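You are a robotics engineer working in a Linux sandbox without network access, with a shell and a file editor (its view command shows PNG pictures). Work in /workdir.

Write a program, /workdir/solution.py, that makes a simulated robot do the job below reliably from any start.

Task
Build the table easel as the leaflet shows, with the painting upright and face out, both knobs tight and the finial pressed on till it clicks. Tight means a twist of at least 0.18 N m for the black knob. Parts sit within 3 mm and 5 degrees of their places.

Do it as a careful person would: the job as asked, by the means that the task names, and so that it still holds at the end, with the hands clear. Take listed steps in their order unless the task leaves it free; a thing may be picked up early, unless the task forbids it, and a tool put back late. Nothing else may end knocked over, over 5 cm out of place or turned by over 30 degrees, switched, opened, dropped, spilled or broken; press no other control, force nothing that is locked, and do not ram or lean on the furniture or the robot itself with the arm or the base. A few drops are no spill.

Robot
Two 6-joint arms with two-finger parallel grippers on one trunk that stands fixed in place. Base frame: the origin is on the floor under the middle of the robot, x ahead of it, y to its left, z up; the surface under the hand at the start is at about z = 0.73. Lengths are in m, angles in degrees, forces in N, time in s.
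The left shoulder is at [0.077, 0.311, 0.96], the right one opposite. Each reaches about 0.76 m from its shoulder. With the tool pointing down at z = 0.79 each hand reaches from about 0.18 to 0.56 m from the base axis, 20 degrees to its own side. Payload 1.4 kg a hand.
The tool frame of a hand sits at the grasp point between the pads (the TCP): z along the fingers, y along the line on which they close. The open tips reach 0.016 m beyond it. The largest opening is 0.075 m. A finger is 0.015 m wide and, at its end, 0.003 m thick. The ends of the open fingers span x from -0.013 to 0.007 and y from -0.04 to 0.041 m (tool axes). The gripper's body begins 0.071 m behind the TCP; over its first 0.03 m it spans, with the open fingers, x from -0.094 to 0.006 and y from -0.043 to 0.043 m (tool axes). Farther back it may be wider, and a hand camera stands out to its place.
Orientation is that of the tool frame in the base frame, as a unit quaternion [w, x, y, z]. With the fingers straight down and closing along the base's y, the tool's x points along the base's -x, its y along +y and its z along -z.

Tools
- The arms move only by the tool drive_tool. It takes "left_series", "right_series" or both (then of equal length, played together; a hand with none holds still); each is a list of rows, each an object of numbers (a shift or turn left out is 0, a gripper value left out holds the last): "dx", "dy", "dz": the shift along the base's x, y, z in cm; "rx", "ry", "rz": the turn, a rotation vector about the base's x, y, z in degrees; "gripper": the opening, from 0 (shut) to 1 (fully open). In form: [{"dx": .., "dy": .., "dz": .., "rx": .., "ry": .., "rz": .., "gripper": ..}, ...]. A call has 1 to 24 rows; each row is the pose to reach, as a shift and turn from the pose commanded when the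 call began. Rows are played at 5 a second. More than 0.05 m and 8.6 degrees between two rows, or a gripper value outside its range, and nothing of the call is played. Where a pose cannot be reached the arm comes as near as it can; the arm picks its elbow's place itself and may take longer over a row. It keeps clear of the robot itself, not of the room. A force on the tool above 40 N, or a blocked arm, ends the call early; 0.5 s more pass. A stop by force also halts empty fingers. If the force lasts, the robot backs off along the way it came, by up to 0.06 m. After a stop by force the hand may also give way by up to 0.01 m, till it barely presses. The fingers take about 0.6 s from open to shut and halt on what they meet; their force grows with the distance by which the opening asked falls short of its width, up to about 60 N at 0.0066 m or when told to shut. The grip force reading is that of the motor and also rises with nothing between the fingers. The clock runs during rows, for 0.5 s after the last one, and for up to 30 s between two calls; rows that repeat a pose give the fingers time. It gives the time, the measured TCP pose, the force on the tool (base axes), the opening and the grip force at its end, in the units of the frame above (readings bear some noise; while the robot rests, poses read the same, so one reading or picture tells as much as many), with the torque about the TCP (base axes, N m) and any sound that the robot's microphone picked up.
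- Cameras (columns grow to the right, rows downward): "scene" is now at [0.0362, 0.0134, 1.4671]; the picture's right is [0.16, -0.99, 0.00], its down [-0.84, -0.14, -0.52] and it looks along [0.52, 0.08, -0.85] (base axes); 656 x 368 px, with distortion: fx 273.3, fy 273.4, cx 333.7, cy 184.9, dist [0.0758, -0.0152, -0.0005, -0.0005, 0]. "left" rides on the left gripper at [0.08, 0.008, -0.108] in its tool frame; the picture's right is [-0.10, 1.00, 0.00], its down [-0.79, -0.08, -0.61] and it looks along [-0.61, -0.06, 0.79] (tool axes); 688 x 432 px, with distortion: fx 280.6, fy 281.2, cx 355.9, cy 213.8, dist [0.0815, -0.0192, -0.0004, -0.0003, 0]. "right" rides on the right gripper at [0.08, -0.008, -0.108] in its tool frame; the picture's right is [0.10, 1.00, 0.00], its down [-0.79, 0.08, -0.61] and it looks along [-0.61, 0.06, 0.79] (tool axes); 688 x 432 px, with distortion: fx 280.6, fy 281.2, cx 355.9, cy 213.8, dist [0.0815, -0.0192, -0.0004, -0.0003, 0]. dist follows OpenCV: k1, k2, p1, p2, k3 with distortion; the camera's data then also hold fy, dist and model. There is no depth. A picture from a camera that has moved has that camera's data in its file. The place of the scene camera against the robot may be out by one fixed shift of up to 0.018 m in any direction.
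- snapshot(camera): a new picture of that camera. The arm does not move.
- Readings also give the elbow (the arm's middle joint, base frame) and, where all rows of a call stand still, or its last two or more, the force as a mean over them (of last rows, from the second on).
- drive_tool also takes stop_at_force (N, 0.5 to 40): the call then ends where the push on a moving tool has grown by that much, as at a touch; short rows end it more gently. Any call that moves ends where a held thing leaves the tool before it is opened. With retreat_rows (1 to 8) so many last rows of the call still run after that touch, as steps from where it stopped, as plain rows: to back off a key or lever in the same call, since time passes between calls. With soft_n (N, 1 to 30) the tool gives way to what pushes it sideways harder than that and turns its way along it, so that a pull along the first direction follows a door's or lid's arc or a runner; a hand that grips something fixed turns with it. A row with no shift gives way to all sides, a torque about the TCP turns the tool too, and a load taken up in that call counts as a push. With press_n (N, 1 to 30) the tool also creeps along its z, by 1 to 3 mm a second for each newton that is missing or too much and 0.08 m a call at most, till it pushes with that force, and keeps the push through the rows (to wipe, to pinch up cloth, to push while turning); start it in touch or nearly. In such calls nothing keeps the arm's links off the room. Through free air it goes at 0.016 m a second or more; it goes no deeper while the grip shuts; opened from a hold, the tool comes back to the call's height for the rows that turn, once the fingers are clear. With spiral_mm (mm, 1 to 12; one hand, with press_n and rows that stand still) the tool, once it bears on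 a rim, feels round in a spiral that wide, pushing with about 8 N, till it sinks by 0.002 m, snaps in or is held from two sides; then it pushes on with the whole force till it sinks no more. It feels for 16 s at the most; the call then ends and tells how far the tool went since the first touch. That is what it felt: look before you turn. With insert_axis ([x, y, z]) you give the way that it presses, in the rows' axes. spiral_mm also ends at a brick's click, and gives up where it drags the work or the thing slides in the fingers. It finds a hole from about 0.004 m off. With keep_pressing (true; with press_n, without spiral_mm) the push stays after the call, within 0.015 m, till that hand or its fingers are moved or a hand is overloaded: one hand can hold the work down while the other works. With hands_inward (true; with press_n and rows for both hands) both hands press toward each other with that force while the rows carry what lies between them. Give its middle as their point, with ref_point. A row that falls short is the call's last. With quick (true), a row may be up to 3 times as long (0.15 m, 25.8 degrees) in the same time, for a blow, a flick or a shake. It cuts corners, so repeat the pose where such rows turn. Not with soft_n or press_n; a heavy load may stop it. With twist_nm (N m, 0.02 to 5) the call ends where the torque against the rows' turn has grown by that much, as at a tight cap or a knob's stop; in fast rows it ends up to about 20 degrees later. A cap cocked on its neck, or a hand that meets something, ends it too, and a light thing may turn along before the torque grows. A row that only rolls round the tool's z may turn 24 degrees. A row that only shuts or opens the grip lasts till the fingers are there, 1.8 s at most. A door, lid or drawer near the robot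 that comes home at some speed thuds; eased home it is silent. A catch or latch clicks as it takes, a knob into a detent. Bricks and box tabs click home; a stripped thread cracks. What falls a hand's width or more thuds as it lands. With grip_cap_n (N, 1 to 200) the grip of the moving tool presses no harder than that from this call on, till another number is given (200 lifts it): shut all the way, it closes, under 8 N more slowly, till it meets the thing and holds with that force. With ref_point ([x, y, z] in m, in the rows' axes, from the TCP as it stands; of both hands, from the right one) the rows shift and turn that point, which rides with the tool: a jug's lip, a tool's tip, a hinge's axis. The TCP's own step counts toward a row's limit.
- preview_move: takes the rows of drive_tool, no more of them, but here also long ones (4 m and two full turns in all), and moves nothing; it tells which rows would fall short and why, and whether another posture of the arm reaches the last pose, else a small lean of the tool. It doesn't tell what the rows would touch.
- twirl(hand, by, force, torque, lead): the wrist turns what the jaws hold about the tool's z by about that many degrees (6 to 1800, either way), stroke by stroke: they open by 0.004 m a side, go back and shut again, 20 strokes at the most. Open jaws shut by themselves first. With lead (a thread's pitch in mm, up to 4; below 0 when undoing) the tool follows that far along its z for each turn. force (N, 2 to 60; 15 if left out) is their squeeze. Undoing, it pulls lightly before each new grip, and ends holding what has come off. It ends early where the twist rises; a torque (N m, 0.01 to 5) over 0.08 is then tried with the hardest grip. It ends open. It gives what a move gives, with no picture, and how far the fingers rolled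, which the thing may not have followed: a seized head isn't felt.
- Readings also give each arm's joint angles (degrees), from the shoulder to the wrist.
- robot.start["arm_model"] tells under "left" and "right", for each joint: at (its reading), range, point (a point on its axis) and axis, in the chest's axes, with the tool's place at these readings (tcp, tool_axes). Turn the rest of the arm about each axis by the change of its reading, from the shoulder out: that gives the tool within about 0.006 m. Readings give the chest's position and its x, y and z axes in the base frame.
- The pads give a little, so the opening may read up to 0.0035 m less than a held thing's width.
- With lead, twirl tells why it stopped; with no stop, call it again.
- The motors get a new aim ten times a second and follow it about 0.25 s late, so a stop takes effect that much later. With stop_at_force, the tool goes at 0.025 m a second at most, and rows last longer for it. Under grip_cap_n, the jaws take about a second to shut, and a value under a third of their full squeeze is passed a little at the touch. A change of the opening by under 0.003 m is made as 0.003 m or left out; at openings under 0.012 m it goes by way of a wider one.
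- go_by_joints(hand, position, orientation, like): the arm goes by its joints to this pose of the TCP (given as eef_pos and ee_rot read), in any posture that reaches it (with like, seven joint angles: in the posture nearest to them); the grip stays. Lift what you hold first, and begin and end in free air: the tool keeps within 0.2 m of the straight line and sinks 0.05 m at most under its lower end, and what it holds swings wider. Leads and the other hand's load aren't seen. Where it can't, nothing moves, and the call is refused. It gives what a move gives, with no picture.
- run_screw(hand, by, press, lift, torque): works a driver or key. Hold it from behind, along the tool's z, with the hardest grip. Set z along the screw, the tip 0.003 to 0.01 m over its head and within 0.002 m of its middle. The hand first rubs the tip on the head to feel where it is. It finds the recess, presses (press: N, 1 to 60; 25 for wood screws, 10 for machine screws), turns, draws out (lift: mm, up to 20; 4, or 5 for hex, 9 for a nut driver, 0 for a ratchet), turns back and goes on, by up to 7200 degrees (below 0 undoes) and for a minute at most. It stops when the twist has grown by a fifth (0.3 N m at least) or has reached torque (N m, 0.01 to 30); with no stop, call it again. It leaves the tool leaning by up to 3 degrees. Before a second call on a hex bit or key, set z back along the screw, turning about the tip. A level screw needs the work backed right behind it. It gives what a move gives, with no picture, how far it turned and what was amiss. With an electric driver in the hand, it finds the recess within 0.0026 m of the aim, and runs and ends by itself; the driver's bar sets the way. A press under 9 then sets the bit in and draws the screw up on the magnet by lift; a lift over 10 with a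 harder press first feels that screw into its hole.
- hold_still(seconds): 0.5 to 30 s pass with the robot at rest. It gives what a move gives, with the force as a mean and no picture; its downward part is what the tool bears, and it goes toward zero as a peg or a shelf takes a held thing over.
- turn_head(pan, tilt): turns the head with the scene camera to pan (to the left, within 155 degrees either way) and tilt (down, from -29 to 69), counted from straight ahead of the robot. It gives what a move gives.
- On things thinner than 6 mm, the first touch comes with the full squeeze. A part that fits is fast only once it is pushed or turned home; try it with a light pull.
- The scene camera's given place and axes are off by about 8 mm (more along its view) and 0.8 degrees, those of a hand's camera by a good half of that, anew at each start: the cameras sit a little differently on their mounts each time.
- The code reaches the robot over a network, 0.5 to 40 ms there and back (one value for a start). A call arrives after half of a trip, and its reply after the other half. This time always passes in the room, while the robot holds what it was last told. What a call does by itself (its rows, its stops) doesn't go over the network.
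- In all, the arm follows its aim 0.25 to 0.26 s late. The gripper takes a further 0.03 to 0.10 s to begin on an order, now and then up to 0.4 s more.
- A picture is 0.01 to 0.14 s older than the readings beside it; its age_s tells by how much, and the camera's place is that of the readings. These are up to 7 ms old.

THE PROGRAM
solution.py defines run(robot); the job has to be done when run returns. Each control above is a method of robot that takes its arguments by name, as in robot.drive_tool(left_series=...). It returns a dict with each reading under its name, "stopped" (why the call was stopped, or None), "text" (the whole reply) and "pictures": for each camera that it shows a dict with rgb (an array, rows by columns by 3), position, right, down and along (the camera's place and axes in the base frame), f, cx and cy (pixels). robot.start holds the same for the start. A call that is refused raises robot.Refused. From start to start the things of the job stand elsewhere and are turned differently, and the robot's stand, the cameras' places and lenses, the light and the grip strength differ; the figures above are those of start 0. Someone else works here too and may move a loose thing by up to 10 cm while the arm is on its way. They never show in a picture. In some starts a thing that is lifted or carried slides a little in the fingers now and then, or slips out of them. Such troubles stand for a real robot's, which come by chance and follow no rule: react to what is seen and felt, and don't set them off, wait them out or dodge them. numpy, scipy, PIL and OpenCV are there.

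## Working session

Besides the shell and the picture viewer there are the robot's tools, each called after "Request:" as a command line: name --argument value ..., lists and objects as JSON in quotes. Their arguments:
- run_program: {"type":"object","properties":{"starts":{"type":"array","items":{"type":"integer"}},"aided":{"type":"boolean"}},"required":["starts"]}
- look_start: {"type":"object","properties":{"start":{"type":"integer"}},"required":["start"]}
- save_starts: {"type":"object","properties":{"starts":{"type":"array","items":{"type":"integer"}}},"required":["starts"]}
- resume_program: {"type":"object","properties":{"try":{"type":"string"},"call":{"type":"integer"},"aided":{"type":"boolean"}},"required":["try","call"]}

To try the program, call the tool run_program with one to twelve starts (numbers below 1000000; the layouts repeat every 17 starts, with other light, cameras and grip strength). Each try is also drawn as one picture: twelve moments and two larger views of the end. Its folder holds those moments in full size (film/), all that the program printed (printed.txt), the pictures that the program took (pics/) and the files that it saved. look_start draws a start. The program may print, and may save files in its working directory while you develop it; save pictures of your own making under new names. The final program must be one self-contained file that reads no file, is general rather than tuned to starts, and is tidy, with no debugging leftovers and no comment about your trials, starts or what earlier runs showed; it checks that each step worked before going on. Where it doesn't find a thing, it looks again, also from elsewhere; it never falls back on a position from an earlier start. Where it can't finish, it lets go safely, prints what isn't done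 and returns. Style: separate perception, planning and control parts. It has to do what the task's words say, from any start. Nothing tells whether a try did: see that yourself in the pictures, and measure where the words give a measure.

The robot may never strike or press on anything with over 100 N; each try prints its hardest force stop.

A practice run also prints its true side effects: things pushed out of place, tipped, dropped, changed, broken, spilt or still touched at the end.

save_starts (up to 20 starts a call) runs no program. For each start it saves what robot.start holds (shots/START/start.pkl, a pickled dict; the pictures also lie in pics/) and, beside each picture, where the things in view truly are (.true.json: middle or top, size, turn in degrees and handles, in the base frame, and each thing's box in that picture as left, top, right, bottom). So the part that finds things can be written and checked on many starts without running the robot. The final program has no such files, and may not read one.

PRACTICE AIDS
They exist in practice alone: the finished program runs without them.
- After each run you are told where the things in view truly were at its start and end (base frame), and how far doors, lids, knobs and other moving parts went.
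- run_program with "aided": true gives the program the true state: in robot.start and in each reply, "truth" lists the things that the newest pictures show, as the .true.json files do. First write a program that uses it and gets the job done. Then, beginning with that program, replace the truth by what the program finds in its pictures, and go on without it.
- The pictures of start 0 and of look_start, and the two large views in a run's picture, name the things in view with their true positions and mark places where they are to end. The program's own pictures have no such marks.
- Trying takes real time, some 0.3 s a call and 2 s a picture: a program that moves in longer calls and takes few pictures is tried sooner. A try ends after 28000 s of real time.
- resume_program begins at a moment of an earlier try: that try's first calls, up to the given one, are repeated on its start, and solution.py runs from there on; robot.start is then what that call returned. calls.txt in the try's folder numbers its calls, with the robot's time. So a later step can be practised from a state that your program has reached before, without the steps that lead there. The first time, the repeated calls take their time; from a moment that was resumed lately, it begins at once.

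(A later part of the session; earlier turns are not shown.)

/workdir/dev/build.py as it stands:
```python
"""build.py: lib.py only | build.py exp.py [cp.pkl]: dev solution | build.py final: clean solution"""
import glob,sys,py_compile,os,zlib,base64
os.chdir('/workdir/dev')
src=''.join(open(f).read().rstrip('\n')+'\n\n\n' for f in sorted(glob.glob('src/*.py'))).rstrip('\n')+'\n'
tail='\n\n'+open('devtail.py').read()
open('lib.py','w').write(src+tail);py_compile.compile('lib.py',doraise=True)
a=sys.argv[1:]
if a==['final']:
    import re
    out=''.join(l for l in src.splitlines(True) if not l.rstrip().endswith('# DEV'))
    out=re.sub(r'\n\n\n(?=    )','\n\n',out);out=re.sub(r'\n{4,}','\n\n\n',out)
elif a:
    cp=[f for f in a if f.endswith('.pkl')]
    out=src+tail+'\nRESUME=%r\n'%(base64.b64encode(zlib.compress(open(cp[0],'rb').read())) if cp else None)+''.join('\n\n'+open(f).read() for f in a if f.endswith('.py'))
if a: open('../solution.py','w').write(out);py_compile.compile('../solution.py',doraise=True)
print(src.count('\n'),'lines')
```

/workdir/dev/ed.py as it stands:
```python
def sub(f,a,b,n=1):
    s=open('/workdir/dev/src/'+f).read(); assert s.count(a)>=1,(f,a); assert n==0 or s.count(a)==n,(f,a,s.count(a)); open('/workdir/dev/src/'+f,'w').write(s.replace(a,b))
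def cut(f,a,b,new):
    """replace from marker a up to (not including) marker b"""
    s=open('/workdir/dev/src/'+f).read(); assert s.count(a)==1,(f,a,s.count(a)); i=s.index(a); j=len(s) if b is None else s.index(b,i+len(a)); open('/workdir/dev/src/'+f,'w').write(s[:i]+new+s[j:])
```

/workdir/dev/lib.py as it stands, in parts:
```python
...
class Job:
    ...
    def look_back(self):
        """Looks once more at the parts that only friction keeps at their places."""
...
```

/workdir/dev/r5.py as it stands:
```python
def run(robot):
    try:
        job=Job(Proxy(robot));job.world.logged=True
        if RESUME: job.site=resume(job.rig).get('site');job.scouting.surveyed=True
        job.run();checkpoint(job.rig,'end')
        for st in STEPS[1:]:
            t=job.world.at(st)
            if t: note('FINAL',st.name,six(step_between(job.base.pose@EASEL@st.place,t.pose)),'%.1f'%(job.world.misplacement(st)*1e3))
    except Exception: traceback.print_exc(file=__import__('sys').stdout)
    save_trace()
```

```bash
cd /workdir
for r in 22 20 33; do echo == $r; grep "FINAL" runs/027_start$r/log.txt | cut -c14- | tr '\n' ';' | fold -w 220; echo; grep "placed" runs/027_start$r/log.txt | awk '{printf "%s ", $NF}'; echo; grep "head #" runs/027_start$r/log.txt | awk '{printf "%s%s ", $4,$5}'; echo; done; awk '/STEP painting/{p=1} /CHECKPOINT.*painting$/{if(p&&$0!~/holding/)exit} p' runs/027_start22/log.txt | grep -v "seen\|move to\|outlook\|reach\|overview" | cut -c1-190 | head -70
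```

```text
== 22
mast [-0.5 -0.5 0.3|-0.4 -0.0 -0.0] 0.8;left upright [-0.3 -0.4 -0.1|-0.2 -0.1 0.2] 0.6;right upright [0.0 0.4 0.2|-0.1 -0.2 0.2] 0.7;left peg [-0.6 0.4 0.3|-0.6 -0.1 0.1] 0.6;right peg [-0.8 -0.4 4.1|-0.2 0.0 0.0] 3.7;l
edge [-0.5 0.9 -0.5|1.8 -0.2 0.2] 0.9;painting [-1.7 0.9 -1.5|-0.0 0.1 1.0] 2.5;holder [-1.0 1.3 -0.4|0.4 -0.0 -0.0] 1.0;rail [-1.2 0.6 0.4|-0.1 -0.1 0.5] 0.5;left collar [-0.9 1.5 0.5|-0.4 -0.0 0.3] 1.3;right collar [-1
.2 1.2 0.5|-0.6 -0.3 0.3] 0.6;left knob [-0.4 -0.1 0.5|0.1 -0.3 -0.6] 0.9;right knob [-1.5 0.4 0.8|-0.1 -0.1 0.4] 0.9;finial [-0.8 1.9 1.0|-0.4 -0.1 0.1] 1.0;
0.6 0.7 0.9 0.3 0.4 0.4 4.4 1.3 0.7 0.6 1.1 6.3 6.2 1.0 
17.0[0.83] 42.0[0.89] 41.0[0.89] 20.0[0.83] 30.0[0.87] 17.0[0.77] 7.0[0.] 24.0[0.81] 23.0[0.82] 21.0[0.86] 24.0[0.82] 24.0[0.81] 17.0[0.85] 22.0[0.81] 21.0[0.82] 23.0[0.82] 22.0[0.8] 24.0[0.84] 24.0[0.84] 22.0[0.84] 21.0[0.83] 21.0[0.85] 21.0[0.86] 21.0[0.84] 21.0[0.85] 21.0[0.85] 21.0[0.86] 
== 20
mast [-0.1 0.4 0.9|-0.3 0.1 0.5] 1.4;left upright [0.3 0.3 -0.3|-0.2 -0.0 0.5] 0.9;right upright [0.2 0.5 0.0|-0.1 -0.3 0.2] 0.9;left peg [0.1 -0.1 0.3|-0.3 -0.2 -0.0] 0.5;right peg [1.4 0.8 5.6|-0.2 0.1 -0.0] 5.3;ledge 
[-0.3 1.0 -0.5|1.2 0.0 0.0] 0.6;painting [-0.4 0.1 -0.8|-0.1 0.1 0.2] 0.6;holder [0.0 2.1 -0.3|0.2 -0.1 0.1] 1.4;rail [-0.0 1.6 0.4|-0.3 0.0 -0.0] 0.8;left collar [0.1 1.6 0.4|-0.3 0.1 0.5] 0.9;right collar [-0.2 1.5 0.4
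|-0.3 -0.5 0.1] 1.0;left knob [0.2 1.3 0.7|-0.0 0.5 -0.5] 1.0;right knob [-0.9 0.7 0.7|-0.6 0.3 0.5] 0.7;finial [-0.1 1.8 0.8|-0.4 -0.1 0.3] 0.4;
0.8 0.6 0.5 0.3 0.7 0.6 0.5 0.8 0.7 0.5 0.5 6.3 6.2 0.6 
24.0[0.84] 2.0[0.] 40.0[0.87] 28.0[0.82] 32.0[0.84] 21.0[0.83] 18.0[0.79] 3.0[0.] 12.0[0.83] 13.0[0.82] 19.0[0.82] 18.0[0.84] 14.0[0.79] 20.0[0.83] 16.0[0.79] 17.0[0.8] 17.0[0.81] 17.0[0.75] 20.0[0.81] 20.0[0.8] 20.0[0.8] 20.0[0.8] 20.0[0.8] 20.0[0.8] 20.0[0.81] 
== 33
mast [-0.1 -0.1 0.4|-0.4 -0.2 -0.1] 0.9;left upright [-0.3 -0.2 -0.5|-0.2 0.1 -0.1] 0.5;right upright [-0.4 -0.2 0.2|-0.2 0.1 -0.6] 0.4;left peg [-0.3 0.1 1.0|-0.5 -0.1 0.0] 1.1;right peg [-0.1 0.0 2.5|-0.3 0.2 -0.0] 2.5
;ledge [-0.4 0.6 -0.4|0.4 -0.1 -0.1] 0.4;painting [0.5 0.5 -0.7|0.1 -0.2 -0.2] 0.9;holder [-0.1 2.0 -0.3|0.2 -0.0 -0.3] 1.2;rail [-0.3 1.4 0.3|-0.2 -0.1 -0.4] 0.7;left collar [0.1 0.4 0.3|-0.5 -0.2 0.5] 0.8;right collar 
[-0.0 1.2 0.4|-0.5 -0.4 -0.8] 0.6;left knob [-0.1 0.6 0.7|0.2 0.4 0.1] 1.2;right knob [-0.2 0.4 0.9|0.3 -0.3 -1.3] 0.8;finial [-0.3 1.7 0.7|-0.1 0.0 -0.2] 0.6;
0.7 0.9 0.6 0.3 1.0 0.3 1.3 1.2 0.2 1.0 0.5 6.1 6.3 0.6 
20.0[0.84] 35.0[0.89] 38.0[0.9] 15.0[0.84] 29.0[0.88] 17.0[0.75] 19.0[0.81] 17.0[0.87] 1.0[0.] 15.0[0.77] 22.0[0.85] 15.0[0.79] 22.0[0.84] 21.0[0.84] 21.0[0.84] 
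 556.8 STEP painting
 556.8   head #300 7.0 [0.]
 556.8  route painting 0.5 right goal [ 5. -0. 98.] [-0.61  0.   -0.79] [-0. -1.  0.] [0.422, 0.067, 0.822]
 571.5   look right #305 6 bad: [] [('painting', 0.86, '[-1.2 1.0 0.8|0.4 0.1 0.3]')]
 571.5   ways [0.88 0.89 0.9  0.9 ]
 573.6   look right #307 6 bad: [] [('painting', 0.83, '[-0.4 0.2 0.4|-0.0 0.1 0.1]')]
 573.6   ways [0.85 0.86 0.86 0.85]
 578.8   grip 0.0157 0.016 24.9
 581.3   STOP right stopped in row 8 (right hand): the held thing left the tool; the commanded pose is now the measured one None
 582.8 SETBACK the painting slipped out of the fingers
 582.8 STEP painting
 597.3   look left #320 5 bad: [] []
 606.3   look left #323 4 bad: [] []
 613.2   look left #326 5 bad: [] []
 616.4   look left #328 6 bad: [] []
 624.0   look left #331 6 bad: [] []
 634.7   look right #335 5 bad: ['knob', 'finial'] []
 638.4   look right #337 6 bad: ['finial'] []
 643.3   find painting 527,-318 0.69/7; painting 714,-147 0.61/3;
 643.3   find
 643.3  route painting 0.5 right goal [ 5. -0. 98.] [-0.61  0.   -0.79] [-0. -1.  0.] [0.421, 0.067, 0.822]
 647.7   look right #340 6 bad: [] [('painting', 0.88, '[-0.4 0.4 -0.2|0.0 0.2 0.1]')]
 647.7   ways [0.88 0.87 0.87 0.88]
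 649.8   look right #342 6 bad: [] [('painting', 0.86, '[-0.8 0.2 0.6|-0.1 0.1 0.0]')]
 649.8   ways [0.87 0.87 0.88 0.88]
 654.6   grip 0.0157 0.016 24.4
 657.0   look right #347 6 bad: [] [('painting', 0.81, '[-0.0 0.0 -0.0|0.0 -0.1 0.0]')]
 657.0   ways [0.81 0.83 0.84 0.83]
 657.0  route painting 0.4 right goal [ 5.  0. 97.] [-0.61 -0.   -0.79] [-0. -1.  0.] [0.421, 0.067, 0.822]
 657.0 CHECKPOINT 347 holding painting
 666.0   look right #351 7 bad: [] [('painting', 0.8, '[0.3 0.2 -2.9|0.1 -0.1 -0.0]'), ('ledge', None, '[0.2 0.2 -0.5|0.0 -0.0 -0.1]')]
 666.0   ways [0.8  0.87 0.88 0.82]
 666.0 SETBACK the painting is another way round than it seemed
 666.0 STEP painting
 666.0   head #352 24.0 [0.81]
 666.0  route painting 3.8 right other hand [-5. -0. 10.] [ 0.61 -0.    0.79] [-0. -1. -0.] [0.384, 0.023, 1.129]
 671.9   look right #354 3 bad: [] [('painting', 0.82, '[0.8 0.6 0.8|1.0 -1.0 0.1]')]
 671.9   ways [0.83 0.8  0.83 0.83]
 679.6   look left #357 4 bad: [] [('painting', 0.86, '[-0.1 -0.5 -0.3|-0.7 0.5 -0.1]')]
 679.6   ways [0.82 0.9  0.89 0.81]
 679.6 SETBACK the painting is another way round than it seemed
 679.6 STEP painting
 679.6   head #358 23.0 [0.82]
 679.6  route painting 2.1 right table [ -6.   0. 101.] [ 0.62 -0.01 -0.78] [ 0.    1.   -0.01] [0.268, -0.081, 0.73]
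 689.2   look right #361 6 bad: [] [('painting', 0.82, '[-0.2 -0.4 0.8|-0.2 -0.6 -0.1]')]
 689.2   ways [0.83 0.85 0.8  0.84]
 693.5   put down [-0.1 -0.1 0.4|-0.1 0.1 -0.0]
 698.1   look right #366 5 bad: [] [('painting', 0.85, '[0.2 1.0 0.0|0.2 -0.1 0.0]')]
 698.1   ways [0.86 0.88 0.86 0.83]
 698.1  route painting 0.5 left goal [ 5. -0. 98.] [-0.61  0.   -0.79] [-0. -1.  0.] [0.421, 0.067, 0.822]
 708.9   look left #369 5 bad: [] [('painting', 0.94, '[-0.9 -0.8 0.7|-0.2 0.4 0.1]')]
 708.9   ways [0.94 0.95 0.95 0.94]
 711.0   look left #371 6 bad: [] [('painting', 0.93, '[0.1 -0.2 -0.3|-0.1 -0.1 0.1]')]
 711.0   ways [0.93 0.94 0.95 0.94]
 715.7   grip 0.0157 0.016 24.6
 718.0   look left #376 4 bad: [] [('painting', 0.92, '[-0.5 0.0 0.2|0.1 0.1 -0.0]')]
 718.0   ways [0.92 0.94 0.93 0.94]
 718.0  route painting 0.5 left goal [ 6.  0. 98.] [-0.61 -0.   -0.79] [ 0. -1.  0.] [0.421, 0.067, 0.822]
 718.0 CHECKPOINT 376 holding painting
 727.2   look left #380 7 bad: ['ledge'] [('painting', 0.86, '[-0.1 0.0 -0.1|0.0 0.1 -0.0]'), ('ledge', 0.0, '[0.5 0.5 -0.1|-0.0 -0.1 0.1]')]
 727.2   ways [0.87 0.91 0.9  0.88]
 732.0   look right #382 9 bad: ['painting'] [('painting', 0.0, '[0.2 -0.3 -0.0|0.0 -0.0 0.0]'), ('ledge', 0.82, '[0.5 -0.4 -0.1|0.0 0.0 -0.2]')]
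 732.0   ways [0.57 0.58 0.57 0.6 ]
 736.1   look left #385 8 bad: [] [('painting', 0.86, '[-0.1 0.0 -0.0|0.0 0.0 0.0]'), ('ledge', 0.79, '[-0.7 -0.6 -0.1|-0.0 -0.0 0.2]')]
 736.1   ways [0.86 0.9  0.9  0.88]
 736.1   look right #386 9 bad: [] [('painting', 0.61, '[0.2 -0.8 0.3|-0.1 -0.4 1.5]'), ('ledge', 0.84, '[0.3 -0.5 -0.0|-0.0 -0.0 -0.0]')]
 736.1   ways [0.6  0.56 0.58 0.6 ]
 739.2   look left #388 8 bad: [] [('painting', 0.88, '[-0.7 -0.1 -0.1|-0.0 0.4 -1.2]'), ('ledge', 0.66, '[0.0 -1.0 -0.8|-0.0 -0.1 0.0]')]
 739.2   ways [0.87 0.91 0.9  0.89]
 739.2   look right #389 9 bad: ['painting', 'peg'] [('painting', 0.0, '[0.0 -0.2 -0.1|0.0 0.0 0.0]'), ('ledge', 0.78, '[-0.3 -0.9 0.9|0.4 0.0 -0.3]')]
```

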